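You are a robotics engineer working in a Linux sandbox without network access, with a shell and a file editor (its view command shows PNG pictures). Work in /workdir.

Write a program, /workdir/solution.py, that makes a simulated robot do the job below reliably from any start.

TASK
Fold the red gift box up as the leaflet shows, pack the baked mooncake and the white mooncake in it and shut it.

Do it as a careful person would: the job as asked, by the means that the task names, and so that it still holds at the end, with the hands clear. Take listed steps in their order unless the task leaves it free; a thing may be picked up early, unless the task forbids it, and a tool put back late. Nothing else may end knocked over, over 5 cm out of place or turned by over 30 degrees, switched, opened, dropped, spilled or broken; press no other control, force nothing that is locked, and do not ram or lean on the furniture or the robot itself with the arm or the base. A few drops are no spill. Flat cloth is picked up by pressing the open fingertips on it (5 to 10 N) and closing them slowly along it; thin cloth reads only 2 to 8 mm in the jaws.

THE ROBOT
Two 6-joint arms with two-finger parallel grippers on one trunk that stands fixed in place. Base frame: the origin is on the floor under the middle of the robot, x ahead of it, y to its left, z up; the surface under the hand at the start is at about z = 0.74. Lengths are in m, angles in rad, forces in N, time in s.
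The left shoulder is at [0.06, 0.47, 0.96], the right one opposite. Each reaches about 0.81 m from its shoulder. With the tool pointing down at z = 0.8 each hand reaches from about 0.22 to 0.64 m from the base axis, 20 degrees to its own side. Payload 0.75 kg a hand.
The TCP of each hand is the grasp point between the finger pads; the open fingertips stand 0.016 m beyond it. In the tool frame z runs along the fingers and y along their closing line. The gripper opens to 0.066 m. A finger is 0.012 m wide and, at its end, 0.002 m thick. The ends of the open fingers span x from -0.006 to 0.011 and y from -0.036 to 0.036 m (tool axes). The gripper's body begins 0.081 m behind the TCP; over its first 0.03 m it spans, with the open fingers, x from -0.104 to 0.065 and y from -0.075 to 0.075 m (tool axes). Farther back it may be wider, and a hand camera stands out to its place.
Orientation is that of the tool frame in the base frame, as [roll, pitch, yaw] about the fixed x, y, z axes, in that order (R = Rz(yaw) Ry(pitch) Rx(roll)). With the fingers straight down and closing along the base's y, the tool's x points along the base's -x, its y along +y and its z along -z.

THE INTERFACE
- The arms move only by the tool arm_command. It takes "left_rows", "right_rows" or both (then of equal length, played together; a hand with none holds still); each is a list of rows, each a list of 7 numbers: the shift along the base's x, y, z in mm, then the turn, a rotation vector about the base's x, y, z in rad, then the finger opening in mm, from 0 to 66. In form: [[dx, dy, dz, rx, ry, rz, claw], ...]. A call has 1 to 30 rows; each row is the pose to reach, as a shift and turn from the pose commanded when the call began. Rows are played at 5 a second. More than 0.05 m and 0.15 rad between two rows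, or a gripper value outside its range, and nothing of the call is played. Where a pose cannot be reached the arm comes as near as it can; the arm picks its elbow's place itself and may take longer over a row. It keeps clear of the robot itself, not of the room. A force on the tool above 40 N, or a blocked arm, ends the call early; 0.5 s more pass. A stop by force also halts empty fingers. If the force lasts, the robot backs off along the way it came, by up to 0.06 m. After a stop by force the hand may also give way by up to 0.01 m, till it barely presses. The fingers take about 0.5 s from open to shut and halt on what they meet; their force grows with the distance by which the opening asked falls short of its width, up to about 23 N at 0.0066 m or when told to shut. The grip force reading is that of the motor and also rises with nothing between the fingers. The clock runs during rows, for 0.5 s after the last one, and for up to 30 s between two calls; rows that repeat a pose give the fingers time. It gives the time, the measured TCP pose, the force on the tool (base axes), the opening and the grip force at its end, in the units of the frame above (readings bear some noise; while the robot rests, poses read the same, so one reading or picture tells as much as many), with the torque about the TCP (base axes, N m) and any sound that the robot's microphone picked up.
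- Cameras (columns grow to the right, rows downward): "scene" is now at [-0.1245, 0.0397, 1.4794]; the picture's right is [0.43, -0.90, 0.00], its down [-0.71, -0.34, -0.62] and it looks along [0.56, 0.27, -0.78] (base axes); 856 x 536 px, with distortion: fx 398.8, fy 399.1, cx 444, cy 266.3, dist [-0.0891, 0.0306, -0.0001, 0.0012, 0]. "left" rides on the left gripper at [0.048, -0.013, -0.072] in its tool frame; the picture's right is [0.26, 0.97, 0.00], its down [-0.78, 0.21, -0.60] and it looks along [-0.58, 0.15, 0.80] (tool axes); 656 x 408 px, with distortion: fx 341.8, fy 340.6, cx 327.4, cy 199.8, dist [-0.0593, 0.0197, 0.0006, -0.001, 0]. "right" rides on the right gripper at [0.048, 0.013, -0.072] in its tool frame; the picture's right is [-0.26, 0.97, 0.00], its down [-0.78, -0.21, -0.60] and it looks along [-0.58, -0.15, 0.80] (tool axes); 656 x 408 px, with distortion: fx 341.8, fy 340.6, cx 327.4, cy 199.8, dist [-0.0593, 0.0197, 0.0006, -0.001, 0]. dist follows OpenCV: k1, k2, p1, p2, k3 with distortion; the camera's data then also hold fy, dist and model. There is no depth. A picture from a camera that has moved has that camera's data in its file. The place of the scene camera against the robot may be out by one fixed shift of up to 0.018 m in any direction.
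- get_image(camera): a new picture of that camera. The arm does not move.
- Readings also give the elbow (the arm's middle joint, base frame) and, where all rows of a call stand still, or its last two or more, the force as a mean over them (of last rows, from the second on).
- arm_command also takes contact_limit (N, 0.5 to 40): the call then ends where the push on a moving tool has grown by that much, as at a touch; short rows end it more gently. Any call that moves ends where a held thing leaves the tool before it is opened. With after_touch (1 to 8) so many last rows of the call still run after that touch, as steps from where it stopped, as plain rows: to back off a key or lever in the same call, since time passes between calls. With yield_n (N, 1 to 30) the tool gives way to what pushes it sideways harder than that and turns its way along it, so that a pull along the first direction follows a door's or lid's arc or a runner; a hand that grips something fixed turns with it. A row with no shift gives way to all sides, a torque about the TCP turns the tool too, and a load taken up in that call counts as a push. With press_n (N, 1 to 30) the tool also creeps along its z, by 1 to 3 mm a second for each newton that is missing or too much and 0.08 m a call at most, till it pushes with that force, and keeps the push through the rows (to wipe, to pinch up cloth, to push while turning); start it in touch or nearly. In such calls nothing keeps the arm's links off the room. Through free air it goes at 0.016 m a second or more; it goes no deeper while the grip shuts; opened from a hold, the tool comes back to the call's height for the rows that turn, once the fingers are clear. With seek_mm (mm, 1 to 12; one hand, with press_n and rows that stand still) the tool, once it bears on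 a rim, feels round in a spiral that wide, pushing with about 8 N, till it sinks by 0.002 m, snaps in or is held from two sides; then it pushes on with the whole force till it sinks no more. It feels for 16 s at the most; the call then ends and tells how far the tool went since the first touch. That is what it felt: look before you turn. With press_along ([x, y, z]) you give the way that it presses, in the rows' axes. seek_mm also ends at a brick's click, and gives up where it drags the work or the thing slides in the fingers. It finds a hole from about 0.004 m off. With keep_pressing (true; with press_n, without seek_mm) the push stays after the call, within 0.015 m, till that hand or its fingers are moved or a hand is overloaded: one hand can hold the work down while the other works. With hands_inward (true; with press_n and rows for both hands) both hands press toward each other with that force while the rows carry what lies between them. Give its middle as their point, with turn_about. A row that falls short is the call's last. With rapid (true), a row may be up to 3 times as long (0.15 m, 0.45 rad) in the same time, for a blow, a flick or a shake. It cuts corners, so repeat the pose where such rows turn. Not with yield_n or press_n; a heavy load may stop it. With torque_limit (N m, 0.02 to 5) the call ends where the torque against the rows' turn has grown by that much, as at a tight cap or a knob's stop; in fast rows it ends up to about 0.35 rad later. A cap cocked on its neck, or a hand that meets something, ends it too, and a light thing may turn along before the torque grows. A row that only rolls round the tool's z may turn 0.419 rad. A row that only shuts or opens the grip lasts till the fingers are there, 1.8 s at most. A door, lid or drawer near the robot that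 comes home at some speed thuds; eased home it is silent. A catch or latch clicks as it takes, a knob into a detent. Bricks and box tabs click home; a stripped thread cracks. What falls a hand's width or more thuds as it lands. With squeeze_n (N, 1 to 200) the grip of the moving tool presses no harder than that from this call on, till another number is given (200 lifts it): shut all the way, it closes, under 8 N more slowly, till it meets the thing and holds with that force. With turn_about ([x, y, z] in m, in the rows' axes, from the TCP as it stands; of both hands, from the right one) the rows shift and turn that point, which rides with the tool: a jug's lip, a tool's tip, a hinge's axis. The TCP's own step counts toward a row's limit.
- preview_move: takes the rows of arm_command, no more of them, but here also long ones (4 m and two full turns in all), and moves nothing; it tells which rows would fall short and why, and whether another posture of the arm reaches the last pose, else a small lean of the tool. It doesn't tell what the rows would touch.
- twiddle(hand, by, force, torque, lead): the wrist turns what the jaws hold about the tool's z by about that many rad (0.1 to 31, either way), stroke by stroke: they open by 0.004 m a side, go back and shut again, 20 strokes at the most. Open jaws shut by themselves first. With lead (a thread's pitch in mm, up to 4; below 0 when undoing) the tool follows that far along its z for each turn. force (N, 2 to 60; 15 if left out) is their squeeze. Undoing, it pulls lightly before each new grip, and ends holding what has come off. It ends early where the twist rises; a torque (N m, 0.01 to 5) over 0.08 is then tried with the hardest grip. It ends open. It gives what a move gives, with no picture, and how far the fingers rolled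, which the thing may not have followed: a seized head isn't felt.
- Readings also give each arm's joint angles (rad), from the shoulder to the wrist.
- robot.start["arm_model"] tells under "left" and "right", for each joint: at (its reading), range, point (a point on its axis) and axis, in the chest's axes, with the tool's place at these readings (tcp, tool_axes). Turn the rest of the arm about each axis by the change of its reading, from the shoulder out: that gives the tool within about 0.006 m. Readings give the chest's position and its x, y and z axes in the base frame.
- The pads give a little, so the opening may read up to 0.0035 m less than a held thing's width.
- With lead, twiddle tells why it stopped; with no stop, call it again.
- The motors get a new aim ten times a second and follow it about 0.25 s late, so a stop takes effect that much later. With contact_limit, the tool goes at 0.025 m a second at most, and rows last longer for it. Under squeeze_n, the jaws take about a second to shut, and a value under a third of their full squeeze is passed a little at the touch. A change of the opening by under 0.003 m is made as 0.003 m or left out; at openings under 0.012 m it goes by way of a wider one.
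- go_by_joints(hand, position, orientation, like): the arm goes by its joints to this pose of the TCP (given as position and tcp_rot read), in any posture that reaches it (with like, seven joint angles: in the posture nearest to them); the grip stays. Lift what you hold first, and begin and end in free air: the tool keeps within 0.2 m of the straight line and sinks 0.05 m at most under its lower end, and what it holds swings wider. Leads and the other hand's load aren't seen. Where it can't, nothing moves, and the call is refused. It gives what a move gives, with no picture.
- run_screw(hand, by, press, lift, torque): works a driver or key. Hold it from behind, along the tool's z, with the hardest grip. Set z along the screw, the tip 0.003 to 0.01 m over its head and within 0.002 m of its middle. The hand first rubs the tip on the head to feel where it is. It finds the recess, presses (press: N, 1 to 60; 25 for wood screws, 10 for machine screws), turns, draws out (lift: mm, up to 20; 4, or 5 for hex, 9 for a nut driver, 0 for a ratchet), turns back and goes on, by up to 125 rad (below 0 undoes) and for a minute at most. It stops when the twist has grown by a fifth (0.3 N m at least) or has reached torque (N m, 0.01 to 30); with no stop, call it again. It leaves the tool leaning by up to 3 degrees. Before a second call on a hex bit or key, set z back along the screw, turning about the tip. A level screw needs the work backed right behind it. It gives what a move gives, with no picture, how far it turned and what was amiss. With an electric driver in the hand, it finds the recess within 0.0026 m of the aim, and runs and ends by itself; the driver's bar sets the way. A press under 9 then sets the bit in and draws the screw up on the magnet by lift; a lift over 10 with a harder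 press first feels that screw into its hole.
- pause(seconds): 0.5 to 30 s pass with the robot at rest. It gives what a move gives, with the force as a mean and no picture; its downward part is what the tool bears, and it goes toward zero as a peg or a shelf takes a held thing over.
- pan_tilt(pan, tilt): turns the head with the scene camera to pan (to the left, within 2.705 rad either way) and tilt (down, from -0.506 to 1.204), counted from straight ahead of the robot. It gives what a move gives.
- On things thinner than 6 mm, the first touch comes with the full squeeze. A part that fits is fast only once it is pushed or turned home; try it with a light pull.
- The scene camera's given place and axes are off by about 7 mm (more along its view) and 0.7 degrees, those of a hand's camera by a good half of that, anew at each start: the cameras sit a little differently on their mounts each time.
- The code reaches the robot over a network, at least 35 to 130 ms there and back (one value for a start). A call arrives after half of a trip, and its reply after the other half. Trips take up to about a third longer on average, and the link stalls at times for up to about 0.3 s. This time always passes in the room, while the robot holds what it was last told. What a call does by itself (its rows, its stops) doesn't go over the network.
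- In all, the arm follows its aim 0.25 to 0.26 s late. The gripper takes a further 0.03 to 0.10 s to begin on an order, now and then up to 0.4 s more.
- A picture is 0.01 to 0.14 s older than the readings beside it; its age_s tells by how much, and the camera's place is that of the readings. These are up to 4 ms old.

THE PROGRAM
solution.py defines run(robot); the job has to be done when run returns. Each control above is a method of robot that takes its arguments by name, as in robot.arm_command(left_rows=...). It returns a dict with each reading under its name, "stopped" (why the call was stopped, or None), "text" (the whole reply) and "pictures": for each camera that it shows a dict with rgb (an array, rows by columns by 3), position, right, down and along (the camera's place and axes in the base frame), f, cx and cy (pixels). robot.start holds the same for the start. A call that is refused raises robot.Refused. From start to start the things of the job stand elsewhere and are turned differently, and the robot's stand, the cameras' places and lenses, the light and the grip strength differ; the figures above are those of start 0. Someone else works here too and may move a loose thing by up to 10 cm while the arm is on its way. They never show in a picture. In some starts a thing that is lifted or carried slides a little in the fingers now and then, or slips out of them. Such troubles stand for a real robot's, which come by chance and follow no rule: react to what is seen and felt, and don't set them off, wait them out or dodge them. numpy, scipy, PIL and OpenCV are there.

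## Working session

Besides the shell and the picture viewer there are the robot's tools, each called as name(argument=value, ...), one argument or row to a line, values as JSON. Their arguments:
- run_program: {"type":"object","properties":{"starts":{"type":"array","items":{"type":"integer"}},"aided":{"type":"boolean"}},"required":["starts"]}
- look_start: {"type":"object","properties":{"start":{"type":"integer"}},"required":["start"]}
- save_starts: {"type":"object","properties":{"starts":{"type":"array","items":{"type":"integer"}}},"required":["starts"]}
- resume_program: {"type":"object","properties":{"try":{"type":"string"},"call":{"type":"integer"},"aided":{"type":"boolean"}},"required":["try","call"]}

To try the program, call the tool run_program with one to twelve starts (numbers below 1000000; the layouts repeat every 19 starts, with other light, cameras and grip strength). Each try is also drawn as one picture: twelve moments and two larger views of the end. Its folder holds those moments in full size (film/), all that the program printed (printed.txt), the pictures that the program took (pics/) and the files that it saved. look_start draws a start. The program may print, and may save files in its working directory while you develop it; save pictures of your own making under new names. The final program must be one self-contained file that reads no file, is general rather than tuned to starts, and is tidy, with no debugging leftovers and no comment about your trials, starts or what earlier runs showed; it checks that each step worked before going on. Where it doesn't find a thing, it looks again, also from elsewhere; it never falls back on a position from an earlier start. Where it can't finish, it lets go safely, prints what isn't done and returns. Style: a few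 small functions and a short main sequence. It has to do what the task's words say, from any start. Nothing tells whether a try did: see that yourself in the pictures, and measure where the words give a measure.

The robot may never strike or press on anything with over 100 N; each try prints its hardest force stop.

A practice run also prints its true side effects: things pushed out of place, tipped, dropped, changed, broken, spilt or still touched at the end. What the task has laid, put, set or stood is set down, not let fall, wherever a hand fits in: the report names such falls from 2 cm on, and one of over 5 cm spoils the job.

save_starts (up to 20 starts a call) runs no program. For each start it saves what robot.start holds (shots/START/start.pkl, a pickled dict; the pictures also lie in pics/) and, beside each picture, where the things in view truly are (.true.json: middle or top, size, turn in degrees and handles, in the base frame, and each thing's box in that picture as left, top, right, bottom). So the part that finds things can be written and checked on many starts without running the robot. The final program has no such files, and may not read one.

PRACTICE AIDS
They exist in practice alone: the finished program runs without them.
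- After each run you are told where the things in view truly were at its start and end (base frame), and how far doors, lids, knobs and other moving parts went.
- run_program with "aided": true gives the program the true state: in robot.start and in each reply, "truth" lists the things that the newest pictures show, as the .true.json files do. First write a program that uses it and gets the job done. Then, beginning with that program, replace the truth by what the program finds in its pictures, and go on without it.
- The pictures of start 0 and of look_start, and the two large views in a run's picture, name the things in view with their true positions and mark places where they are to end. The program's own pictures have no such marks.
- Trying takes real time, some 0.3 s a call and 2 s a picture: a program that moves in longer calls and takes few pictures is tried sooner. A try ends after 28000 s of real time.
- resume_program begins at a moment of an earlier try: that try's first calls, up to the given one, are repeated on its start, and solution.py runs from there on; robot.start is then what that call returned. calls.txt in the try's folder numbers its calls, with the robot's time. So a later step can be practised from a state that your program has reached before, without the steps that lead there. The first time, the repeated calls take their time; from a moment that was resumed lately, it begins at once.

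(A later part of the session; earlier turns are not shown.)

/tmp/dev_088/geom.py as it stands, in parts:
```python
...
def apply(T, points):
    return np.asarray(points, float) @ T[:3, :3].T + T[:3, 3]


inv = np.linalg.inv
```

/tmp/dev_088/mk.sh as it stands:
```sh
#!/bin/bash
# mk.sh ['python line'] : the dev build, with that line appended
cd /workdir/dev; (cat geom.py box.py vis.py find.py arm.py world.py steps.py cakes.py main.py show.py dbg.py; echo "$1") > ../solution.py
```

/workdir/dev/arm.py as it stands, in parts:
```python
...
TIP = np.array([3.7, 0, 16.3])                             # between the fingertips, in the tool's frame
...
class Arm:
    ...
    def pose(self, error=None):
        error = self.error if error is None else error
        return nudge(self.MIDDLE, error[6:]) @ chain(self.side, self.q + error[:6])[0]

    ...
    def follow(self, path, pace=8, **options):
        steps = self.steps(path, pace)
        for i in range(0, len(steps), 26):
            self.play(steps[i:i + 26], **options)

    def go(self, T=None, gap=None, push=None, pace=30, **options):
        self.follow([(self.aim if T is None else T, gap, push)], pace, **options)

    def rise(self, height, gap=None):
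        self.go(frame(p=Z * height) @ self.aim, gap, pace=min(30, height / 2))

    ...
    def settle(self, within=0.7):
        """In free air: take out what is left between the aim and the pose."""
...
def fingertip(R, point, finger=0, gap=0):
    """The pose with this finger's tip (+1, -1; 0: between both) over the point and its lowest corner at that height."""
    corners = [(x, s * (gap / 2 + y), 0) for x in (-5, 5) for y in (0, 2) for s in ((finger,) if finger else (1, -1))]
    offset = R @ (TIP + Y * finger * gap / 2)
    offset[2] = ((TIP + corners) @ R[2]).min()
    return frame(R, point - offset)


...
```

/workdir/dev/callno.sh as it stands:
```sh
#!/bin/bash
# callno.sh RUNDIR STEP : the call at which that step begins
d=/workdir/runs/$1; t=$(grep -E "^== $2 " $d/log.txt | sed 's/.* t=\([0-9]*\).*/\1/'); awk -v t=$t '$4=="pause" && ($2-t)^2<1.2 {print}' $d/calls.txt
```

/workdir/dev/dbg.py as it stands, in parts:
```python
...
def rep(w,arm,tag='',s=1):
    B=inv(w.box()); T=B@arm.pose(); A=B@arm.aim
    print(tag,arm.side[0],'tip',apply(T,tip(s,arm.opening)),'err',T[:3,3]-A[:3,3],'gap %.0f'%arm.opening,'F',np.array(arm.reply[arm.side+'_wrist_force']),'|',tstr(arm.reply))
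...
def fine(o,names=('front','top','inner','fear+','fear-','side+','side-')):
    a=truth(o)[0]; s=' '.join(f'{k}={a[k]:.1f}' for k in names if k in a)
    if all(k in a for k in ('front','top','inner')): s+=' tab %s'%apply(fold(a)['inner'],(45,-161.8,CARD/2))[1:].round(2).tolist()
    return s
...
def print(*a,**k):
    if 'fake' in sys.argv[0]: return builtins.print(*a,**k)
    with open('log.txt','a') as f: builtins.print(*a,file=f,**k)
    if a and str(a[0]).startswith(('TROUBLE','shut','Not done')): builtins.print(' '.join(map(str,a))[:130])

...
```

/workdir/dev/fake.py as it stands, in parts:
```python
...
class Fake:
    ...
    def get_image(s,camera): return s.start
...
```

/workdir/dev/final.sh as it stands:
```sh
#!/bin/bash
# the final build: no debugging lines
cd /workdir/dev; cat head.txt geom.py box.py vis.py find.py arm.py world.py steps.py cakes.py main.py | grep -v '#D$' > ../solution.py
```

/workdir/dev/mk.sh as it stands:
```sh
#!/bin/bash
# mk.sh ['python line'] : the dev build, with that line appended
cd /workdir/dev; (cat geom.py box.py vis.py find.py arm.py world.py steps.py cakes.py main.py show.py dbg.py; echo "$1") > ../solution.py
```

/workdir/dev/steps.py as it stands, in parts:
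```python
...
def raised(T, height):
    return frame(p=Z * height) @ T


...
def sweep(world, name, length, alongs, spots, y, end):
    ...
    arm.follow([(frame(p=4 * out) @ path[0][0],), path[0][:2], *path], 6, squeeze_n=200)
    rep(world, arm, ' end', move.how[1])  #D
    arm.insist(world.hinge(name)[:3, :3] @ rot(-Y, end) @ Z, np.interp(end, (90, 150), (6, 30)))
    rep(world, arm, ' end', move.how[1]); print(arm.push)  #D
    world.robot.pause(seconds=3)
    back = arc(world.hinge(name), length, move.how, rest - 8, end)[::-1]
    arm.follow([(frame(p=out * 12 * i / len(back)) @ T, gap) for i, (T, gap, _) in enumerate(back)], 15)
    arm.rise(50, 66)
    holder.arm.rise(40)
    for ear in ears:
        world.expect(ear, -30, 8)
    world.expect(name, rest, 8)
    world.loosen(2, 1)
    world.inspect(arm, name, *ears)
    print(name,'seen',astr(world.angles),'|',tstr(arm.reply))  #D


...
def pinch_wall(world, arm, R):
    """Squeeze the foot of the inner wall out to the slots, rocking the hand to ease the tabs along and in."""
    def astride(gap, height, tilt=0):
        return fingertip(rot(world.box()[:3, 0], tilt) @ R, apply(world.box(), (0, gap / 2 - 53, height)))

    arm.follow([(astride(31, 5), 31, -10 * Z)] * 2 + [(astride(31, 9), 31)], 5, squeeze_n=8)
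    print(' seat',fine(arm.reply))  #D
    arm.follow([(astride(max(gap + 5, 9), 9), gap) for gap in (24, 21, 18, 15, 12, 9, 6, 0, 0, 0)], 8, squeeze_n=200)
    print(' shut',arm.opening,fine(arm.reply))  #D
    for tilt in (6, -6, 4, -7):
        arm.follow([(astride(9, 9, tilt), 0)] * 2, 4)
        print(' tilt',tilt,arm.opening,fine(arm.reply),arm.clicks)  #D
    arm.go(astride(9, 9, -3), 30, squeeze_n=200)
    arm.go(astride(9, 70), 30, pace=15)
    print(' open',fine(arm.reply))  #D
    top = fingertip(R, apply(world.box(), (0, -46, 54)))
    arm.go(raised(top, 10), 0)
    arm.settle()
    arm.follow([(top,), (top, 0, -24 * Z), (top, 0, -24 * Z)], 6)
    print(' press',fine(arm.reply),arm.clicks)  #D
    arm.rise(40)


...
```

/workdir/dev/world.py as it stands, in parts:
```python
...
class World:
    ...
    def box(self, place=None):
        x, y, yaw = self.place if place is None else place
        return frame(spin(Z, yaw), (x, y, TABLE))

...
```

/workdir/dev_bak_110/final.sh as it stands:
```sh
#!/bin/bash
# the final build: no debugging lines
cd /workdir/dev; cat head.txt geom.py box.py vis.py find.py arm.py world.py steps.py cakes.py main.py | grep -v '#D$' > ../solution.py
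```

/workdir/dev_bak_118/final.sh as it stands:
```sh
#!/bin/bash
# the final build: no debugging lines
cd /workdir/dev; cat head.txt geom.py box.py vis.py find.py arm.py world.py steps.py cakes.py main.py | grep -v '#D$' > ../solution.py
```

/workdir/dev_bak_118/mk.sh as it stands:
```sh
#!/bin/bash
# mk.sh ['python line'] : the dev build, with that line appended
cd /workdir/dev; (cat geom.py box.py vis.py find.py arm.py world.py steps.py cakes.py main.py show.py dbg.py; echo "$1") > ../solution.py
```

```bash
cd /workdir; dev/callno.sh 117_start91 10; dev/callno.sh 117_start101 10; cd dev; cp steps.py /tmp/steps_118.py; python3 - <<'E'
s=open('steps.py').read()
old=s[s.index("    top = fingertip(R, apply(world.box(), (0, -46, 54)))"):s.index("    arm.rise(40)\n\n\ndef lock_front")]
new='''    for y,force,n in ((-46,24,2),(-44,24,2),(-42.5,24,2),(-44,24,12),(-44,30,2),(-48,24,2)):
        top = fingertip(R, apply(world.box(), (0, y, 54)))
        arm.go(raised(top, 10), 0)
        arm.settle()
        arm.follow([(top,)]+[(top, 0, -force * Z)]*n, 6)
        print(' press',y,force,n,fine(arm.reply),arm.clicks)  #D
        rep(world,arm,'   ')  #D
        arm.go(raised(top, 10), 0)
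        print(' off',fine(arm.reply),arm.clicks)  #D
'''
open('steps.py','w').write(s.replace(old,new))
E
./mk.sh "FIRST,LAST,STATE=10,10,'/workdir/runs/117_start91/w10.pkl'"
```

```text
397 849.3 s pause
439 941.6 s pause
```

resume_program(
  try="117_start91",
  call=397,
  aided=true,
)

```text
start 91: the program ran to its end; ended at 943 s after 63 calls; force stops 0; side effects: none; picture: runs/119_start91/film.png
truly, at the start (base frame, m): red gift box middle [0.422, 0.168, 0.741], turned -74.0 degrees; baked mooncake middle [0.483, -0.116, 0.755], turned 177.0 degrees; red gift box inside top [0.423, 0.169, 0.743], turned -74.0 degrees; white mooncake middle [0.385, -0.075, 0.755], turned 59.0 degrees; red gift box wall top middle [0.32, 0.138, 0.741], turned to -0.0 degrees (shut 90.0, open 0.0); red gift box front wall middle [0.347, 0.146, 0.741], turned to -0.0 degrees (shut 90.0, open 0.0); red gift box inner wall middle [0.292, 0.13, 0.741], turned to -0.0 degrees (shut 90.0, open 0.0); red gift box left front ear middle [0.317, 0.249, 0.741], turned to -0.0 degrees (shut 90.0, open 0.0); red gift box right front ear middle [0.377, 0.043, 0.741], turned to -0.0 degrees (shut 90.0, open 0.0); red gift box left side middle [0.391, 0.271, 0.741], turned to -0.0 degrees (shut 90.0, open 0.0); red gift box right side middle [0.452, 0.065, 0.741], turned to -0.0 degrees (shut 90.0, open 0.0); red gift box back wall middle [0.496, 0.19, 0.741], turned to -0.0 degrees (shut 90.0, open 0.0); red gift box left back ear middle [0.465, 0.292, 0.741], turned to 0.0 degrees (shut 90.0, open 0.0); red gift box right back ear middle [0.525, 0.087, 0.741], turned to 0.0 degrees (shut 90.0, open 0.0); red gift box lid middle [0.565, 0.21, 0.741],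 turned to -0.0 degrees (shut 90.0, open 0.0); red gift box left lid wing middle [0.54, 0.301, 0.741], turned to 0.0 degrees (shut 90.0, open 0.0)
truly, at the end (base frame, m): red gift box middle [0.406, 0.046, 0.742], turned -7.0 degrees; baked mooncake middle [0.35, -0.184, 0.755], turned 177.0 degrees; red gift box inside top [0.407, 0.048, 0.743], turned -7.0 degrees; white mooncake middle [0.444, -0.185, 0.755], turned 58.0 degrees; red gift box left lid wing middle [0.332, 0.209, 0.742], turned to 0.1 degrees (shut 90.0, open 0.0); red gift box lid flap middle [0.433, 0.261, 0.742], turned to -0.0 degrees (shut 90.0, open 0.0); red gift box lid middle [0.425, 0.194, 0.742], turned to -0.1 degrees (shut 90.0, open 0.0); red gift box wall top middle [0.4, -0.002, 0.793], turned to 80.4 degrees (shut 90.0, open 0.0); red gift box left back ear middle [0.36, 0.1, 0.767], turned to 90.8 degrees (shut 90.0, open 0.0); red gift box left front ear middle [0.349, 0.005, 0.767], turned to 89.6 degrees (shut 90.0, open 0.0); red gift box front wall middle [0.4, -0.005, 0.767], turned to 89.5 degrees (shut 90.0, open 0.0); red gift box back wall middle [0.416, 0.123, 0.742], turned to 0.0 degrees (shut 90.0, open 0.0); red gift box inner wall middle [0.401, 0.002, 0.768], turned to 98.7 degrees (shut 90.0, open 0.0); red gift box right lid wing middle [0.519, 0.185, 0.742], turned to 0.1 degrees (shut 90.0, open 0.0); red gift box left side middle [0.326, 0.056, 0.767], turned to 90.6 degrees (shut 90.0, open 0.0); red gift box right back ear middle [0.465, 0.086, 0.767], turned to 92.4 degrees (shut 90.0, open 0.0)
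truly, parts that move: red gift box wall top turns from 90 (shut) to 0 (open) degrees: -0 at the start, -0 to 98.4 on the way, 80.4 at the end; red gift box front wall turns from 90 (shut) to 0 (open) degrees: -0 at the start, -0.2 to 90.6 on the way, 89.5 at the end; red gift box inner wall turns from 90 (shut) to 0 (open) degrees: -0 at the start, -1.2 to 109.5 on the way, 98.7 at the end; red gift box left front ear turns from 90 (shut) to 0 (open) degrees: -0 at the start, -73.6 to 164.1 on the way, 89.6 at the end; red gift box right front ear turns from 90 (shut) to 0 (open) degrees: -0 at the start, -70.9 to 165.3 on the way, 89.6 at the end; red gift box left side turns from 90 (shut) to 0 (open) degrees: -0 at the start, -0 to 159.5 on the way, 90.6 at the end; red gift box right side turns from 90 (shut) to 0 (open) degrees: -0 at the start, -0 to 158.6 on the way, 90.6 at the end; red gift box back wall turns from 90 (shut) to 0 (open) degrees: -0 at the start, -0 to 4.8 on the way, 0 at the end
```

```bash
cd /workdir; cut -c1-170 runs/119_start91/log.txt | grep -vE '^ tilt'
```

```text
== 10 lock_front t=851 cpu 1 wall 585
  plan  | r cost 0.85 tilt 30 az -96 cam 174 | l cost 0.53 tilt 40 az 82 cam -98
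look 1 l n 142 share 0.68 mis 0.01 step [ 1.1  0.9 -0.4] [ 0.1  0.  -0.2] bear+=93 bear-=92 fear+=93 fear-=92 front=41 side+=88 side-=82 top=11
 rolled front=90.6 top=98.4 inner=27.9 fear+=93.1 fear-=93.1 side+=90.6 side-=90.6 tab [-2.6, 20.24]
 seat front=90.3 top=97.3 inner=56.4 fear+=91.6 fear-=91.6 side+=90.6 side-=90.6 tab [-21.71, 4.83]
 shut 8.6 front=90.0 top=70.8 inner=109.4 fear+=89.6 fear-=89.6 side+=90.6 side-=90.6 tab [-45.36, 2.69]
 open front=89.5 top=79.5 inner=99.6 fear+=89.6 fear-=89.6 side+=90.6 side-=90.6 tab [-44.1, 1.76]
 press -46 24 2 front=89.6 top=79.7 inner=99.3 fear+=89.6 fear-=89.6 side+=90.6 side-=90.6 tab [-44.0, 1.73] 2
    r tip [ -2.5 -46.8  45.8] err [-2.6 -1.  -8.2] gap 0 F [-1.5 -1.3 11.9] | bear+=92 bear-=91 fear+=90 fear-=90 front=90 inner=99 side+=91 side-=91 top=80 box [409.  46
 off front=89.5 top=79.9 inner=99.2 fear+=89.6 fear-=89.6 side+=90.6 side-=90.6 tab [-44.09, 1.71] 2
 press -44 24 2 front=89.6 top=79.9 inner=99.2 fear+=89.6 fear-=89.6 side+=90.6 side-=90.6 tab [-44.09, 1.7] 2
    r tip [ -1.6 -45.7  42.4] err [ -1.6  -1.8 -11.6] gap 0 F [2.4 3.4 9. ] | bear+=92 bear-=91 fear+=90 fear-=90 front=90 inner=99 side+=91 side-=91 top=80 box [408.  45
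 off front=89.5 top=79.9 inner=99.2 fear+=89.6 fear-=89.6 side+=90.6 side-=90.6 tab [-44.09, 1.71] 2
 press -42.5 24 2 front=89.6 top=80.0 inner=99.1 fear+=89.6 fear-=89.6 side+=90.6 side-=90.6 tab [-44.08, 1.69] 2
    r tip [ -2.6 -45.9  42.8] err [ -2.5  -3.5 -11.2] gap 0 F [ 1.   2.7 10.6] | bear+=92 bear-=91 fear+=90 fear-=90 front=90 inner=99 side+=91 side-=91 top=80 box [408. 
 off front=89.5 top=80.0 inner=99.1 fear+=89.6 fear-=89.6 side+=90.6 side-=90.6 tab [-44.09, 1.7] 2
 press -44 24 12 front=89.6 top=80.0 inner=99.1 fear+=89.6 fear-=89.6 side+=90.6 side-=90.6 tab [-44.08, 1.69] 2
    r tip [ -2.1 -45.8  40.4] err [ -2.1  -1.7 -13.6] gap 0 F [-2.8 -4.1  8.4] | bear+=92 bear-=91 fear+=90 fear-=90 front=90 inner=99 side+=91 side-=91 top=80 box [408. 
 off front=89.5 top=80.0 inner=99.1 fear+=89.6 fear-=89.6 side+=90.6 side-=90.6 tab [-44.09, 1.7] 2
 press -44 30 2 front=89.5 top=80.2 inner=98.8 fear+=89.6 fear-=89.6 side+=90.6 side-=90.6 tab [-43.99, 1.68] 2
    r tip [ -4.  -45.   39.9] err [ -4.   -1.  -14.1] gap 0 F [-2.7 -2.6 13.5] | inner=99 top=80 box [408.  45. 741.] -7 t0
 off front=89.5 top=80.4 inner=98.7 fear+=89.6 fear-=89.6 side+=90.6 side-=90.6 tab [-44.08, 1.66] 2
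 press -48 24 2 front=89.5 top=80.4 inner=98.7 fear+=89.6 fear-=89.6 side+=90.6 side-=90.6 tab [-44.08, 1.66] 2
    r tip [ -4.1 -48.5  46.5] err [-4.1 -0.5 -7.5] gap 0 F [-2.7 -3.7 10. ] | inner=99 top=80 box [408.  44. 741.] -7 t0
 off front=89.5 top=80.4 inner=98.7 fear+=89.6 fear-=89.6 side+=90.6 side-=90.6 tab [-44.08, 1.66] 2
look 3 r n 126 share 0.74 mis 0.00 step [-5.3 -0.1 -0.1] [-0.  -1.1  1.5] 
== 11 lift_edge wing+ t=936 cpu 7 wall 674
```

```bash
cd /workdir/dev; python3 - <<'E'
s=open('steps.py').read()
s=s.replace("((-46,24,2),(-44,24,2),(-42.5,24,2),(-44,24,12),(-44,30,2),(-48,24,2))","((-46,24,2),(-49,24,2),(-52,24,2),(-55,24,2))")
s=s.replace("        rep(world,arm,'   ')  #D\n","        rep(world,arm,'   ')  #D\n        cv2.imwrite(f'press{-y:.0f}.png',np.hstack([world.robot.get_image(camera=c)['pictures'][c]['rgb'][...,::-1] for c in ('left','right')]))  #D\n")
s=s.replace("""        print(' tilt',tilt,arm.opening,fine(arm.reply),arm.clicks)  #D
""","""        print(' tilt',tilt,arm.opening,fine(arm.reply),arm.clicks)  #D
        rep(world,arm,'   ',0)  #D
""")
s=s.replace("    print(' open',fine(arm.reply))  #D\n","    print(' open',fine(arm.reply),world.place,R)  #D\n")
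open('steps.py','w').write(s)
E
./mk.sh "FIRST,LAST,STATE=10,10,'/workdir/runs/117_start91/w10.pkl'"
```

```text
(no output)
```

resume_program(
  try="117_start91",
  call=397,
  aided=true,
)

```text
start 91: the program ran to its end; ended at 928 s after 59 calls; force stops 0; side effects: none; picture: runs/120_start91/film.png
truly, at the start (base frame, m): red gift box middle [0.422, 0.168, 0.741], turned -74.0 degrees; baked mooncake middle [0.483, -0.116, 0.755], turned 177.0 degrees; red gift box inside top [0.423, 0.169, 0.743], turned -74.0 degrees; white mooncake middle [0.385, -0.075, 0.755], turned 59.0 degrees; red gift box wall top middle [0.32, 0.138, 0.741], turned to -0.0 degrees (shut 90.0, open 0.0); red gift box front wall middle [0.347, 0.146, 0.741], turned to -0.0 degrees (shut 90.0, open 0.0); red gift box inner wall middle [0.292, 0.13, 0.741], turned to -0.0 degrees (shut 90.0, open 0.0); red gift box left front ear middle [0.317, 0.249, 0.741], turned to -0.0 degrees (shut 90.0, open 0.0); red gift box right front ear middle [0.377, 0.043, 0.741], turned to -0.0 degrees (shut 90.0, open 0.0); red gift box left side middle [0.391, 0.271, 0.741], turned to -0.0 degrees (shut 90.0, open 0.0); red gift box right side middle [0.452, 0.065, 0.741], turned to -0.0 degrees (shut 90.0, open 0.0); red gift box back wall middle [0.496, 0.19, 0.741], turned to -0.0 degrees (shut 90.0, open 0.0); red gift box left back ear middle [0.465, 0.292, 0.741], turned to 0.0 degrees (shut 90.0, open 0.0); red gift box right back ear middle [0.525, 0.087, 0.741], turned to 0.0 degrees (shut 90.0, open 0.0); red gift box lid middle [0.565, 0.21, 0.741], turned to -0.0 degrees (shut 90.0, open 0.0); red gift box left lid wing middle [0.54, 0.301, 0.741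], turned to 0.0 degrees (shut 90.0, open 0.0)
truly, at the end (base frame, m): red gift box middle [0.408, 0.047, 0.741], turned -6.0 degrees; baked mooncake middle [0.35, -0.184, 0.755], turned 177.0 degrees; red gift box inside top [0.408, 0.049, 0.743], turned -6.0 degrees; white mooncake middle [0.444, -0.185, 0.755], turned 58.0 degrees; red gift box left lid wing middle [0.331, 0.208, 0.742], turned to 0.1 degrees (shut 90.0, open 0.0); red gift box lid flap middle [0.432, 0.263, 0.742], turned to -0.0 degrees (shut 90.0, open 0.0); red gift box lid middle [0.424, 0.196, 0.742], turned to -0.0 degrees (shut 90.0, open 0.0); red gift box wall top middle [0.403, -0.001, 0.792], turned to 94.0 degrees (shut 90.0, open 0.0); red gift box left back ear middle [0.361, 0.101, 0.767], turned to 90.8 degrees (shut 90.0, open 0.0); red gift box front wall middle [0.403, -0.004, 0.767], turned to 89.5 degrees (shut 90.0, open 0.0); red gift box back wall middle [0.417, 0.124, 0.742], turned to 0.0 degrees (shut 90.0, open 0.0); red gift box right lid wing middle [0.519, 0.188, 0.742], turned to 0.1 degrees (shut 90.0, open 0.0); red gift box left side middle [0.327, 0.056, 0.767], turned to 90.6 degrees (shut 90.0, open 0.0); red gift box right back ear middle [0.466, 0.088, 0.767], turned to 92.4 degrees (shut 90.0, open 0.0); red gift box right side middle [0.489, 0.039, 0.767], turned to 90.6 degrees (shut 90.0, open 0.0); altar set leaflet middle [0.691, -0.23, 0.873], turned 90.0 degrees
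truly, parts that move: red gift box wall top turns from 90 (shut) to 0 (open) degrees: -0 at the start, -0 to 98.4 on the way, 94 at the end; red gift box front wall turns from 90 (shut) to 0 (open) degrees: -0 at the start, -0 to 90.6 on the way, 89.5 at the end; red gift box inner wall turns from 90 (shut) to 0 (open) degrees: -0 at the start, -0 to 109.9 on the way, 85.2 at the end; red gift box left front ear turns from 90 (shut) to 0 (open) degrees: -0 at the start, -0 to 93 on the way, 89.6 at the end; red gift box right front ear turns from 90 (shut) to 0 (open) degrees: -0 at the start, -0 to 93 on the way, 89.6 at the end; red gift box left side turns from 90 (shut) to 0 (open) degrees: -0 at the start, -0 to 90.6 on the way, 90.6 at the end; red gift box right side turns from 90 (shut) to 0 (open) degrees: -0 at the start, -0 to 90.6 on the way, 90.6 at the end; red gift box back wall turns from 90 (shut) to 0 (open) degrees: -0 at the start, -0 to 5.1 on the way, 0 at the end
```

```bash
cd /workdir; cut -c1-200 runs/120_start91/log.txt | sed 's/bear.*box/box/'; python3 -c "
import cv2,numpy as np
cv2.imwrite('/tmp/a.png',np.vstack([cv2.imread(f'runs/120_start91/press{y}.png') for y in (46,52)]))"
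```

```text
== 10 lock_front t=851 cpu 1 wall 3
  plan  | r cost 0.85 tilt 30 az -96 cam 174 | l cost 0.53 tilt 40 az 82 cam -98
look 1 l n 136 share 0.65 mis 0.02 step [ 1.   0.8 -0.3] [ 0.1  0.  -0.2] bear+=93 bear-=92 fear+=93 fear-=92 front=41 side+=89 side-=82 top=11
 rolled front=90.6 top=98.4 inner=28.4 fear+=93.0 fear-=93.0 side+=90.6 side-=90.6 tab [-2.88, 19.88]
 seat front=89.8 top=97.0 inner=55.6 fear+=90.9 fear-=90.9 side+=90.6 side-=90.6 tab [-20.84, 5.58]
 shut 8.4 front=90.0 top=70.5 inner=109.6 fear+=89.6 fear-=89.6 side+=90.6 side-=90.6 tab [-45.28, 2.72]
 tilt 6 9.0 front=90.0 top=70.2 inner=109.9 fear+=89.6 fear-=89.6 side+=90.5 side-=90.6 tab [-45.29, 2.75] 0
    r tip [ -0.7 -49.7   3.2] err [-0.6 -1.  -6. ] gap 9 F [ 8.9 13.6 -4.8] | box [411.  48. 741.] -6 t0
 tilt -6 8.4 front=90.0 top=78.7 inner=101.7 fear+=89.6 fear-=89.6 side+=90.6 side-=90.6 tab [-45.3, 1.78] 0
    r tip [ -0.3 -50.7  10.5] err [-0.3 -2.5  1.3] gap 8 F [-4.3 -7.3  0.4] | back=4 box [410.  47. 745.] -6 t4
 tilt 4 8.6 front=89.6 top=79.6 inner=100.9 fear+=89.6 fear-=89.6 side+=90.6 side-=90.6 tab [-45.37, 1.72] 2
    r tip [ -2.4 -52.    2.9] err [-2.4 -3.5 -6.2] gap 9 F [ 9.2 13.7 -6.1] | box [410.  47. 741.] -6 t0
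 tilt -7 8.4 front=90.1 top=79.6 inner=100.8 fear+=89.7 fear-=89.7 side+=90.6 side-=90.6 tab [-45.28, 1.67] 2
    r tip [ -2.4 -53.1  12.2] err [-2.4 -4.9  3. ] gap 8 F [-1.4 -2.5  1.4] | back=5 box [409.  46. 746.] -6 t5
 open front=89.5 top=79.4 inner=99.6 fear+=89.6 fear-=89.6 side+=90.6 side-=90.6 tab [-44.01, 1.78] [401.9  49.7  -0.1] [[-1.   0.1  0. ]
 [ 0.1  1.   0. ]
 [ 0.   0.  -1. ]]
 press -46 24 2 front=89.9 top=94.4 inner=86.1 fear+=89.6 fear-=89.6 side+=90.6 side-=90.6 tab [-45.27, -0.06] 2
    r tip [ -1.2 -47.6  50.3] err [-1.3 -1.7 -3.7] gap 0 F [ 1.5  0.9 17.8] |  box [409.  46. 741.] -6 t0
 off front=89.5 top=94.0 inner=85.2 fear-=89.6 side+=90.6 side-=90.6 tab [-44.08, 0.05] 2
 press -49 24 2 front=89.5 top=94.0 inner=85.2 fear-=89.6 side+=90.6 side-=90.6 tab [-44.08, 0.05] 2
    r tip [ -0.8 -48.3  50.6] err [-0.9  0.5 -3.4] gap 0 F [ 5.2  5.7 17. ] |  box [409.  46. 741.] -6 t0
 off front=89.5 top=93.9 inner=85.3 fear-=89.6 side+=90.6 side-=90.6 tab [-44.07, 0.06] 2
 press -52 24 2 front=89.5 top=94.0 inner=85.2 fear-=89.6 side+=90.6 side-=90.6 tab [-44.08, 0.05] 2
    r tip [  0.5 -52.9  52.6] err [ 0.4 -0.9 -1.4] gap 0 F [-2.1 -5.  14.8] |  box [409.  46. 741.] -6 t0
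 off front=89.5 top=94.0 inner=85.2 fear-=89.6 side+=90.6 side-=90.6 tab [-44.08, 0.05] 2
 press -55 24 2 front=89.5 top=94.0 inner=85.2 fear-=89.6 side+=90.6 side-=90.6 tab [-44.08, 0.05] 2
    r tip [  1.2 -56.6  52.4] err [ 1.2 -1.6 -1.6] gap 0 F [-4.3 -5.6 14.9] |  box [409.  46. 741.] -6 t0
 off front=89.5 top=94.0 inner=85.2 fear-=89.6 side+=90.6 side-=90.6 tab [-44.08, 0.05] 2
== 11 lift_edge wing+ t=921 cpu 5 wall 83
```

View /tmp/a.png

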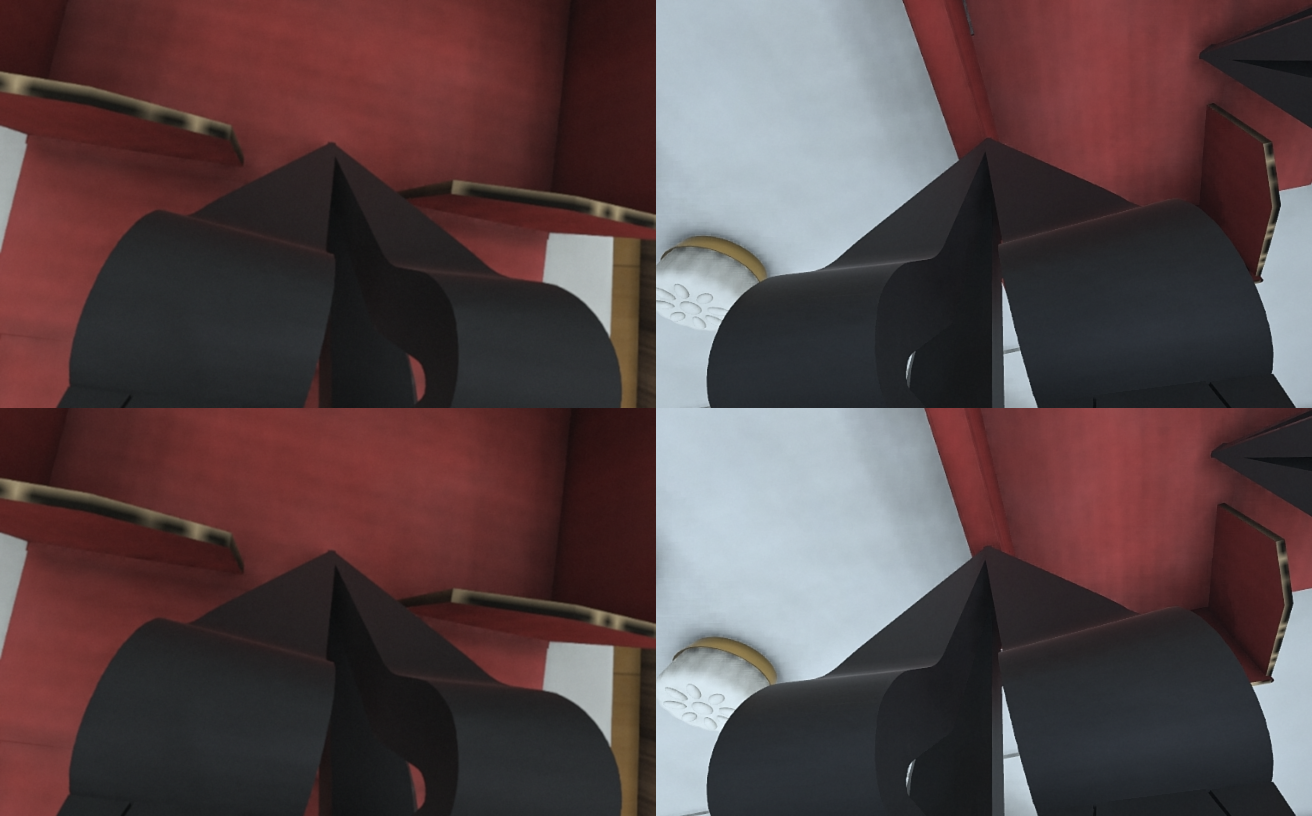

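```bash
cd /workdir/dev; cp /tmp/steps_118.py steps.py; python3 - <<'E'
s=open('steps.py').read()
old=s[s.index("    arm.go(astride(9, 9, -3), 30, squeeze_n=200)"):s.index("def lock_front")]
new='''    wall = apply(inv(world.box()) @ arm.pose(), TIP)[1]        # the box may have come along with the fingers
    arm.go(astride(9, 9, -3), 30, squeeze_n=200)
    arm.go(astride(9, 70), 30, pace=15)
    print(' open',wall,fine(arm.reply))  #D
    for inward in (4, 1):
        top = fingertip(R, apply(world.box(), (0, wall + inward, 54)))
        arm.go(raised(top, 10), 0)
        arm.settle()
        arm.follow([(top,), (top, 0, -24 * Z), (top, 0, -24 * Z)], 6)
        print(' press',fine(arm.reply),arm.clicks)  #D
        rep(world,arm,'   ')  #D
        arm.rise(12)
    arm.rise(28)


'''
s=s.replace(old,new)
s=s.replace('"""Squeeze the foot of the inner wall out to the slots, rocking the hand to ease the tabs along and in."""','"""Squeeze the foot of the inner wall out to the slots, rocking the hand to ease the tabs along; then press them home."""')
open('steps.py','w').write(s)
E
diff /tmp/steps_118.py steps.py; ./mk.sh "FIRST,LAST,STATE=10,10,'/workdir/runs/117_start91/w10.pkl'"
```

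```text
503c503
<     """Squeeze the foot of the inner wall out to the slots, rocking the hand to ease the tabs along and in."""
---
>     """Squeeze the foot of the inner wall out to the slots, rocking the hand to ease the tabs along; then press them home."""
513a514
>     wall = apply(inv(world.box()) @ arm.pose(), TIP)[1]        # the box may have come along with the fingers
516,522c517,526
<     print(' open',fine(arm.reply))  #D
<     top = fingertip(R, apply(world.box(), (0, -46, 54)))
<     arm.go(raised(top, 10), 0)
<     arm.settle()
<     arm.follow([(top,), (top, 0, -24 * Z), (top, 0, -24 * Z)], 6)
<     print(' press',fine(arm.reply),arm.clicks)  #D
<     arm.rise(40)
---
>     print(' open',wall,fine(arm.reply))  #D
>     for inward in (4, 1):
>         top = fingertip(R, apply(world.box(), (0, wall + inward, 54)))
>         arm.go(raised(top, 10), 0)
>         arm.settle()
>         arm.follow([(top,), (top, 0, -24 * Z), (top, 0, -24 * Z)], 6)
>         print(' press',fine(arm.reply),arm.clicks)  #D
>         rep(world,arm,'   ')  #D
>         arm.rise(12)
>     arm.rise(28)
```

resume_program(
  try="117_start91",
  call=397,
  aided=true,
)

```text
start 91: the program ran to its end; ended at 917 s after 39 calls; force stops 0; side effects: none; picture: runs/121_start91/film.png
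truly, at the start (base frame, m): red gift box middle [0.422, 0.168, 0.741], turned -74.0 degrees; baked mooncake middle [0.483, -0.116, 0.755], turned 177.0 degrees; red gift box inside top [0.423, 0.169, 0.743], turned -74.0 degrees; white mooncake middle [0.385, -0.075, 0.755], turned 59.0 degrees; red gift box wall top middle [0.32, 0.138, 0.741], turned to -0.0 degrees (shut 90.0, open 0.0); red gift box front wall middle [0.347, 0.146, 0.741], turned to -0.0 degrees (shut 90.0, open 0.0); red gift box inner wall middle [0.292, 0.13, 0.741], turned to -0.0 degrees (shut 90.0, open 0.0); red gift box left front ear middle [0.317, 0.249, 0.741], turned to -0.0 degrees (shut 90.0, open 0.0); red gift box right front ear middle [0.377, 0.043, 0.741], turned to -0.0 degrees (shut 90.0, open 0.0); red gift box left side middle [0.391, 0.271, 0.741], turned to -0.0 degrees (shut 90.0, open 0.0); red gift box right side middle [0.452, 0.065, 0.741], turned to -0.0 degrees (shut 90.0, open 0.0); red gift box back wall middle [0.496, 0.19, 0.741], turned to -0.0 degrees (shut 90.0, open 0.0); red gift box left back ear middle [0.465, 0.292, 0.741], turned to 0.0 degrees (shut 90.0, open 0.0); red gift box right back ear middle [0.525, 0.087, 0.741], turned to 0.0 degrees (shut 90.0, open 0.0); red gift box lid middle [0.565, 0.21, 0.741], turned to -0.0 degrees (shut 90.0, open 0.0); red gift box left lid wing middle [0.54, 0.301, 0.741], turned to 0.0 degrees (shut 90.0, open 0.0)
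truly, at the end (base frame, m): red gift box middle [0.409, 0.048, 0.741], turned -5.0 degrees; baked mooncake middle [0.35, -0.184, 0.755], turned 177.0 degrees; red gift box inside top [0.409, 0.05, 0.743], turned -5.0 degrees; white mooncake middle [0.444, -0.185, 0.755], turned 58.0 degrees; red gift box left lid wing middle [0.329, 0.208, 0.742], turned to 0.1 degrees (shut 90.0, open 0.0); red gift box lid flap middle [0.43, 0.264, 0.742], turned to -0.0 degrees (shut 90.0, open 0.0); red gift box lid middle [0.423, 0.196, 0.742], turned to 0.0 degrees (shut 90.0, open 0.0); red gift box wall top middle [0.404, 0.0, 0.792], turned to 92.9 degrees (shut 90.0, open 0.0); red gift box left back ear middle [0.361, 0.1, 0.767], turned to 90.8 degrees (shut 90.0, open 0.0); red gift box left front ear middle [0.352, 0.005, 0.767], turned to 89.6 degrees (shut 90.0, open 0.0); red gift box front wall middle [0.404, -0.004, 0.767], turned to 89.5 degrees (shut 90.0, open 0.0); red gift box back wall middle [0.416, 0.125, 0.742], turned to 0.0 degrees (shut 90.0, open 0.0); red gift box right lid wing middle [0.517, 0.19, 0.742], turned to 0.1 degrees (shut 90.0, open 0.0); red gift box left side middle [0.328, 0.056, 0.767], turned to 90.5 degrees (shut 90.0, open 0.0); red gift box right back ear middle [0.466, 0.09, 0.767], turned to 92.4 degrees (shut 90.0, open 0.0); red gift box right side middle [0.49, 0.04, 0.767], turned to 90.3 degrees (shut 90.0, open 0.0)
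truly, parts that move: red gift box wall top turns from 90 (shut) to 0 (open) degrees: -0 at the start, -0 to 98.3 on the way, 92.9 at the end; red gift box front wall turns from 90 (shut) to 0 (open) degrees: -0 at the start, -0 to 90.5 on the way, 89.5 at the end; red gift box inner wall turns from 90 (shut) to 0 (open) degrees: -0 at the start, -0 to 109.8 on the way, 86.3 at the end; red gift box left front ear turns from 90 (shut) to 0 (open) degrees: -0 at the start, -0 to 92.4 on the way, 89.6 at the end; red gift box right front ear turns from 90 (shut) to 0 (open) degrees: -0 at the start, -0 to 92.4 on the way, 89.6 at the end; red gift box left side turns from 90 (shut) to 0 (open) degrees: -0 at the start, -0 to 90.6 on the way, 90.5 at the end; red gift box right side turns from 90 (shut) to 0 (open) degrees: -0 at the start, -0 to 90.4 on the way, 90.3 at the end; red gift box back wall turns from 90 (shut) to 0 (open) degrees: -0 at the start, -0 to 4.8 on the way, 0 at the end
```

```bash
cd /workdir; cut -c1-200 runs/121_start91/log.txt | sed 's/bear.*box/box/' | tail -9
```

```text
 tilt -6 8.4 front=90.0 top=78.9 inner=101.5 fear+=89.6 fear-=89.6 side+=90.4 side-=90.5 tab [-45.29, 1.76] 0
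 tilt 4 8.6 front=89.6 top=79.8 inner=100.6 fear+=89.6 fear-=89.6 side+=90.4 side-=90.5 tab [-45.27, 1.7] 2
 tilt -7 8.4 front=90.3 top=80.0 inner=100.5 fear+=89.8 fear-=89.8 side+=90.4 side-=90.5 tab [-45.36, 1.6] 2
 open -50.97540811153172 front=89.5 top=79.8 inner=99.3 fear+=89.6 fear-=89.6 side+=90.4 side-=90.5 tab [-44.09, 1.73]
 press front=89.5 top=92.7 inner=86.7 fear+=89.6 fear-=89.6 side+=90.4 side-=90.5 tab [-44.25, 0.2] 2
    r tip [ -2.2 -47.2  50.7] err [-2.2 -0.5 -3.3] gap 0 F [-3.  -4.5 17. ] |  box [410.  46. 741.] -5 t0
 press front=89.4 top=92.9 inner=86.3 fear+=89.6 fear-=89.6 side+=90.3 side-=90.5 tab [-44.07, 0.19] 2
    r tip [ -0.6 -50.7  52.8] err [-0.7 -1.  -1.2] gap 0 F [-2.5 -3.7 15.7] |  box [410.  46. 741.] -6 t0
== 11 lift_edge wing+ t=910 cpu 5 wall 69
```

```bash
cd /workdir; dev/final.sh; python3 -c "import solution"; python3 /tmp/chk.py | grep -v 'unused local'; diff final_118.py solution.py; grep -c '#D' solution.py; cp solution.py final_122.py
```

```text
unused globals {'run'}
stored never read set()
1463c1463
<     """Squeeze the foot of the inner wall out to the slots, rocking the hand to ease the tabs along and in."""
---
>     """Squeeze the foot of the inner wall out to the slots, rocking the hand to ease the tabs along; then press them home."""
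1470a1471
>     wall = apply(inv(world.box()) @ arm.pose(), TIP)[1]        # the box may have come along with the fingers
1473,1477c1474,1480
<     top = fingertip(R, apply(world.box(), (0, -46, 54)))
<     arm.go(raised(top, 10), 0)
<     arm.settle()
<     arm.follow([(top,), (top, 0, -24 * Z), (top, 0, -24 * Z)], 6)
<     arm.rise(40)
---
>     for inward in (4, 1):
>         top = fingertip(R, apply(world.box(), (0, wall + inward, 54)))
>         arm.go(raised(top, 10), 0)
>         arm.settle()
>         arm.follow([(top,), (top, 0, -24 * Z), (top, 0, -24 * Z)], 6)
>         arm.rise(12)
>     arm.rise(28)
0
```

run_program(
  starts=[112,113,114,115,116,117,118,119,120,121,122,123],
  aided=false,
)

```text
start 112: the program ran to its end; ended at 1546 s after 714 calls; force stops 0; side effects: none; picture: runs/122_start112/film.png
truly, at the start (base frame, m): red gift box middle [0.415, 0.246, 0.741], turned 156.0 degrees; baked mooncake middle [0.45, -0.065, 0.755], turned -84.0 degrees; red gift box inside top [0.414, 0.244, 0.743], turned 156.0 degrees; white mooncake middle [0.451, -0.201, 0.755], turned 5.0 degrees; red gift box wall top middle [0.458, 0.343, 0.741], turned to -0.0 degrees (shut 90.0, open 0.0); red gift box inner wall middle [0.47, 0.369, 0.741], turned to -0.0 degrees (shut 90.0, open 0.0); red gift box front wall middle [0.446, 0.317, 0.741], turned to -0.0 degrees (shut 90.0, open 0.0); red gift box right front ear middle [0.349, 0.36, 0.741], turned to -0.0 degrees (shut 90.0, open 0.0); red gift box right side middle [0.317, 0.29, 0.741], turned to -0.0 degrees (shut 90.0, open 0.0); red gift box left front ear middle [0.544, 0.273, 0.741], turned to -0.0 degrees (shut 90.0, open 0.0); red gift box left side middle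 [0.513, 0.202, 0.741], turned to -0.0 degrees (shut 90.0, open 0.0); red gift box back wall middle [0.383, 0.175, 0.741], turned to -0.0 degrees (shut 90.0, open 0.0); red gift box right back ear middle [0.286, 0.22, 0.741], turned to 0.0 degrees (shut 90.0, open 0.0); red gift box left back ear middle [0.481, 0.132, 0.741], turned to 0.0 degrees (shut 90.0, open 0.0); red gift box lid flap middle [0.327, 0.048, 0.741], turned to -0.0 degrees (shut 90.0, open 0.0); red gift box lid middle [0.354, 0.11, 0.741], turned to -0.0 degrees (shut 90.0, open 0.0)
truly, at the end (base frame, m): red gift box middle [0.405, -0.075, 0.741], turned 1.0 degrees; white mooncake middle [0.432, -0.074, 0.758], turned 6.0 degrees; red gift box wall top middle [0.406, -0.124, 0.793], turned to 90.1 degrees (shut 90.0, open 0.0); red gift box front wall middle [0.406, -0.127, 0.767], turned to 89.4 degrees (shut 90.0, open 0.0); red gift box inner wall middle [0.406, -0.12, 0.767], turned to 89.1 degrees (shut 90.0, open 0.0); red gift box lid flap middle [0.406, -0.115, 0.769], turned to 85.9 degrees (shut 90.0, open 0.0); red gift box left side middle [0.324, -0.076, 0.767], turned to 90.5 degrees (shut 90.0, open 0.0); red gift box left lid wing middle [0.329, -0.071, 0.774], turned to 92.7 degrees (shut 90.0, open 0.0); red gift box lid middle [0.405, -0.068, 0.791], turned to 93.8 degrees (shut 90.0, open 0.0); red gift box left back ear middle [0.352, -0.027, 0.767], turned to 89.5 degrees (shut 90.0, open 0.0); red gift box back wall middle [0.405, -0.022, 0.767], turned to 87.6 degrees (shut 90.0, open 0.0); red gift box right lid wing middle [0.48, -0.069, 0.774], turned to 95.4 degrees (shut 90.0, open 0.0); red gift box right side middle [0.486, -0.074, 0.767], turned to 90.5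 degrees (shut 90.0, open 0.0); red gift box right back ear middle [0.457, -0.026, 0.767], turned to 89.5 degrees (shut 90.0, open 0.0); altar set leaflet middle [0.641, -0.18, 0.873], turned 90.0 degrees; gift box leaflet middle [0.648, 0.58, 0.873], turned -90.0 degrees
truly, parts that move: red gift box wall top turns from 90 (shut) to 0 (open) degrees: -0 at the start, -0.1 to 98.3 on the way, 90.1 at the end; red gift box inner wall turns from 90 (shut) to 0 (open) degrees: -0 at the start, -0 to 110.2 on the way, 89.1 at the end; red gift box front wall turns from 90 (shut) to 0 (open) degrees: -0 at the start, -0.1 to 90.6 on the way, 89.4 at the end; red gift box right front ear turns from 90 (shut) to 0 (open) degrees: -0 at the start, -77.3 to 166.9 on the way, 89.6 at the end; red gift box right side turns from 90 (shut) to 0 (open) degrees: -0 at the start, -0 to 160.7 on the way, 90.5 at the end; red gift box left front ear turns from 90 (shut) to 0 (open) degrees: -0 at the start, -75.1 to 167.6 on the way, 89.6 at the end; red gift box left side turns from 90 (shut) to 0 (open) degrees: -0 at the start, -0 to 159.9 on the way, 90.5 at the end; red gift box back wall turns from 90 (shut) to 0 (open) degrees: -0 at the start, -0.1 to 90.5 on the way, 87.6 at the end

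start 113: the program ran to its end; ended at 1802 s after 882 calls; force stops 3, the hardest at 40 N; side effects: none; picture: runs/122_start113/film.png
truly, at the start (base frame, m): red gift box middle [0.5, 0.283, 0.741], turned -74.0 degrees; baked mooncake middle [0.466, 0.067, 0.755], turned -120.0 degrees; red gift box inside top [0.502, 0.284, 0.743], turned -74.0 degrees; white mooncake middle [0.364, 0.069, 0.755], turned 90.0 degrees; red gift box left front ear middle [0.396, 0.365, 0.741], turned to -0.0 degrees (shut 90.0, open 0.0); red gift box inner wall middle [0.371, 0.246, 0.741], turned to -0.0 degrees (shut 90.0, open 0.0); red gift box wall top middle [0.398, 0.254, 0.741], turned to -0.0 degrees (shut 90.0, open 0.0); red gift box front wall middle [0.426, 0.262, 0.741], turned to -0.0 degrees (shut 90.0, open 0.0); red gift box left side middle [0.471, 0.386, 0.741], turned to -0.0 degrees (shut 90.0, open 0.0); red gift box right front ear middle [0.456, 0.159, 0.741], turned to -0.0 degrees (shut 90.0, open 0.0); red gift box left back ear middle [0.545, 0.407, 0.741], turned to 0.0 degrees (shut 90.0, open 0.0); red gift box right side middle [0.53, 0.18, 0.741], turned to -0.0 degrees (shut 90.0, open 0.0); red gift box back wall middle [0.575, 0.305, 0.741], turned to -0.0 degrees (shut 90.0, open 0.0)
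truly, at the end (base frame, m): red gift box middle [0.411, -0.069, 0.741], turned 0.0 degrees; red gift box wall top middle [0.411, -0.118, 0.793], turned to 86.6 degrees (shut 90.0, open 0.0); red gift box front wall middle [0.411, -0.121, 0.767], turned to 89.4 degrees (shut 90.0, open 0.0); red gift box inner wall middle [0.411, -0.114, 0.768], turned to 92.6 degrees (shut 90.0, open 0.0); red gift box lid flap middle [0.411, -0.109, 0.765], turned to 83.6 degrees (shut 90.0, open 0.0); red gift box left side middle [0.33, -0.069, 0.767], turned to 90.4 degrees (shut 90.0, open 0.0); red gift box left lid wing middle [0.335, -0.063, 0.772], turned to 94.1 degrees (shut 90.0, open 0.0); red gift box lid middle [0.411, -0.062, 0.789], turned to 96.0 degrees (shut 90.0, open 0.0); red gift box left back ear middle [0.359, -0.021, 0.767], turned to 89.7 degrees (shut 90.0, open 0.0); red gift box right lid wing middle [0.486, -0.064, 0.772], turned to 96.0 degrees (shut 90.0, open 0.0); red gift box back wall middle [0.411, -0.017, 0.767], turned to 87.8 degrees (shut 90.0, open 0.0); red gift box right side middle [0.492, -0.07, 0.767], turned to 90.4 degrees (shut 90.0, open 0.0); red gift box right back ear middle [0.464, -0.021, 0.767], turned to 89.5 degrees (shut 90.0, open 0.0)
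truly, parts that move: red gift box left front ear turns from 90 (shut) to 0 (open) degrees: -0 at the start, -72.6 to 168 on the way, 89.6 at the end; red gift box inner wall turns from 90 (shut) to 0 (open) degrees: -0 at the start, -1 to 109.9 on the way, 92.6 at the end; red gift box wall top turns from 90 (shut) to 0 (open) degrees: -0 at the start, -0 to 98.4 on the way, 86.6 at the end; red gift box front wall turns from 90 (shut) to 0 (open) degrees: -0 at the start, -0.2 to 90.6 on the way, 89.4 at the end; red gift box left side turns from 90 (shut) to 0 (open) degrees: -0 at the start, -0 to 159.2 on the way, 90.4 at the end; red gift box right front ear turns from 90 (shut) to 0 (open) degrees: -0 at the start, -69.4 to 167.8 on the way, 89.6 at the end; red gift box left back ear turns from 90 (shut) to 0 (open) degrees: 0 at the start, -72.6 to 165.3 on the way, 89.7 at the end; red gift box right side turns from 90 (shut) to 0 (open) degrees: -0 at the start, -0 to 158.2 on the way, 90.4 at the end

start 114: the program ran to its end; ended at 1726 s after 803 calls; force stops 0; side effects: none; picture: runs/122_start114/film.png
truly, at the start (base frame, m): red gift box middle [0.414, 0.255, 0.741], turned 141.0 degrees; baked mooncake middle [0.396, -0.024, 0.755], turned 17.0 degrees; red gift box inside top [0.413, 0.254, 0.743], turned 141.0 degrees; white mooncake middle [0.411, -0.13, 0.755], turned -55.0 degrees; red gift box lid flap middle [0.279, 0.086, 0.741], turned to -0.0 degrees (shut 90.0, open 0.0); red gift box front wall middle [0.463, 0.315, 0.741], turned to -0.0 degrees (shut 90.0, open 0.0); red gift box wall top middle [0.481, 0.338, 0.741], turned to -0.0 degrees (shut 90.0, open 0.0); red gift box inner wall middle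 [0.499, 0.36, 0.741], turned to -0.0 degrees (shut 90.0, open 0.0); red gift box right front ear middle [0.38, 0.383, 0.741], turned to -0.0 degrees (shut 90.0, open 0.0); red gift box left lid wing middle [0.393, 0.078, 0.741], turned to 0.0 degrees (shut 90.0, open 0.0); red gift box right side middle [0.331, 0.322, 0.741], turned to -0.0 degrees (shut 90.0, open 0.0); red gift box lid middle [0.321, 0.139, 0.741], turned to -0.0 degrees (shut 90.0, open 0.0); red gift box left front ear middle [0.546, 0.248, 0.741], turned to -0.0 degrees (shut 90.0, open 0.0); red gift box back wall middle [0.366, 0.195, 0.741], turned to -0.0 degrees (shut 90.0, open 0.0); red gift box left side middle [0.498, 0.188, 0.741], turned to -0.0 degrees (shut 90.0, open 0.0); red gift box right back ear middle [0.283, 0.262, 0.741], turned to 0.0 degrees (shut 90.0, open 0.0)
truly, at the end (base frame, m): red gift box middle [0.399, -0.072, 0.741], turned 1.0 degrees; red gift box wall top middle [0.4, -0.121, 0.793], turned to 87.9 degrees (shut 90.0, open 0.0); red gift box front wall middle [0.4, -0.124, 0.767], turned to 89.4 degrees (shut 90.0, open 0.0); red gift box inner wall middle [0.4, -0.117, 0.768], turned to 91.3 degrees (shut 90.0, open 0.0); red gift box lid flap middle [0.4, -0.112, 0.769], turned to 85.7 degrees (shut 90.0, open 0.0); red gift box left side middle [0.317, -0.074, 0.767], turned to 90.1 degrees (shut 90.0, open 0.0); red gift box left lid wing middle [0.323, -0.069, 0.774], turned to 95.4 degrees (shut 90.0, open 0.0); red gift box lid middle [0.398, -0.065, 0.791], turned to 94.0 degrees (shut 90.0, open 0.0); red gift box left back ear middle [0.345, -0.025, 0.767], turned to 89.5 degrees (shut 90.0, open 0.0); red gift box right lid wing middle [0.474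, -0.065, 0.774], turned to 96.5 degrees (shut 90.0, open 0.0); red gift box back wall middle [0.397, -0.019, 0.767], turned to 87.7 degrees (shut 90.0, open 0.0); red gift box right side middle [0.48, -0.07, 0.767], turned to 90.1 degrees (shut 90.0, open 0.0); red gift box right back ear middle [0.45, -0.022, 0.767], turned to 89.6 degrees (shut 90.0, open 0.0); altar set leaflet middle [0.6, -0.134, 0.873], turned 88.0 degrees; gift box leaflet middle [0.592, 0.629, 0.873], turned -90.0 degrees
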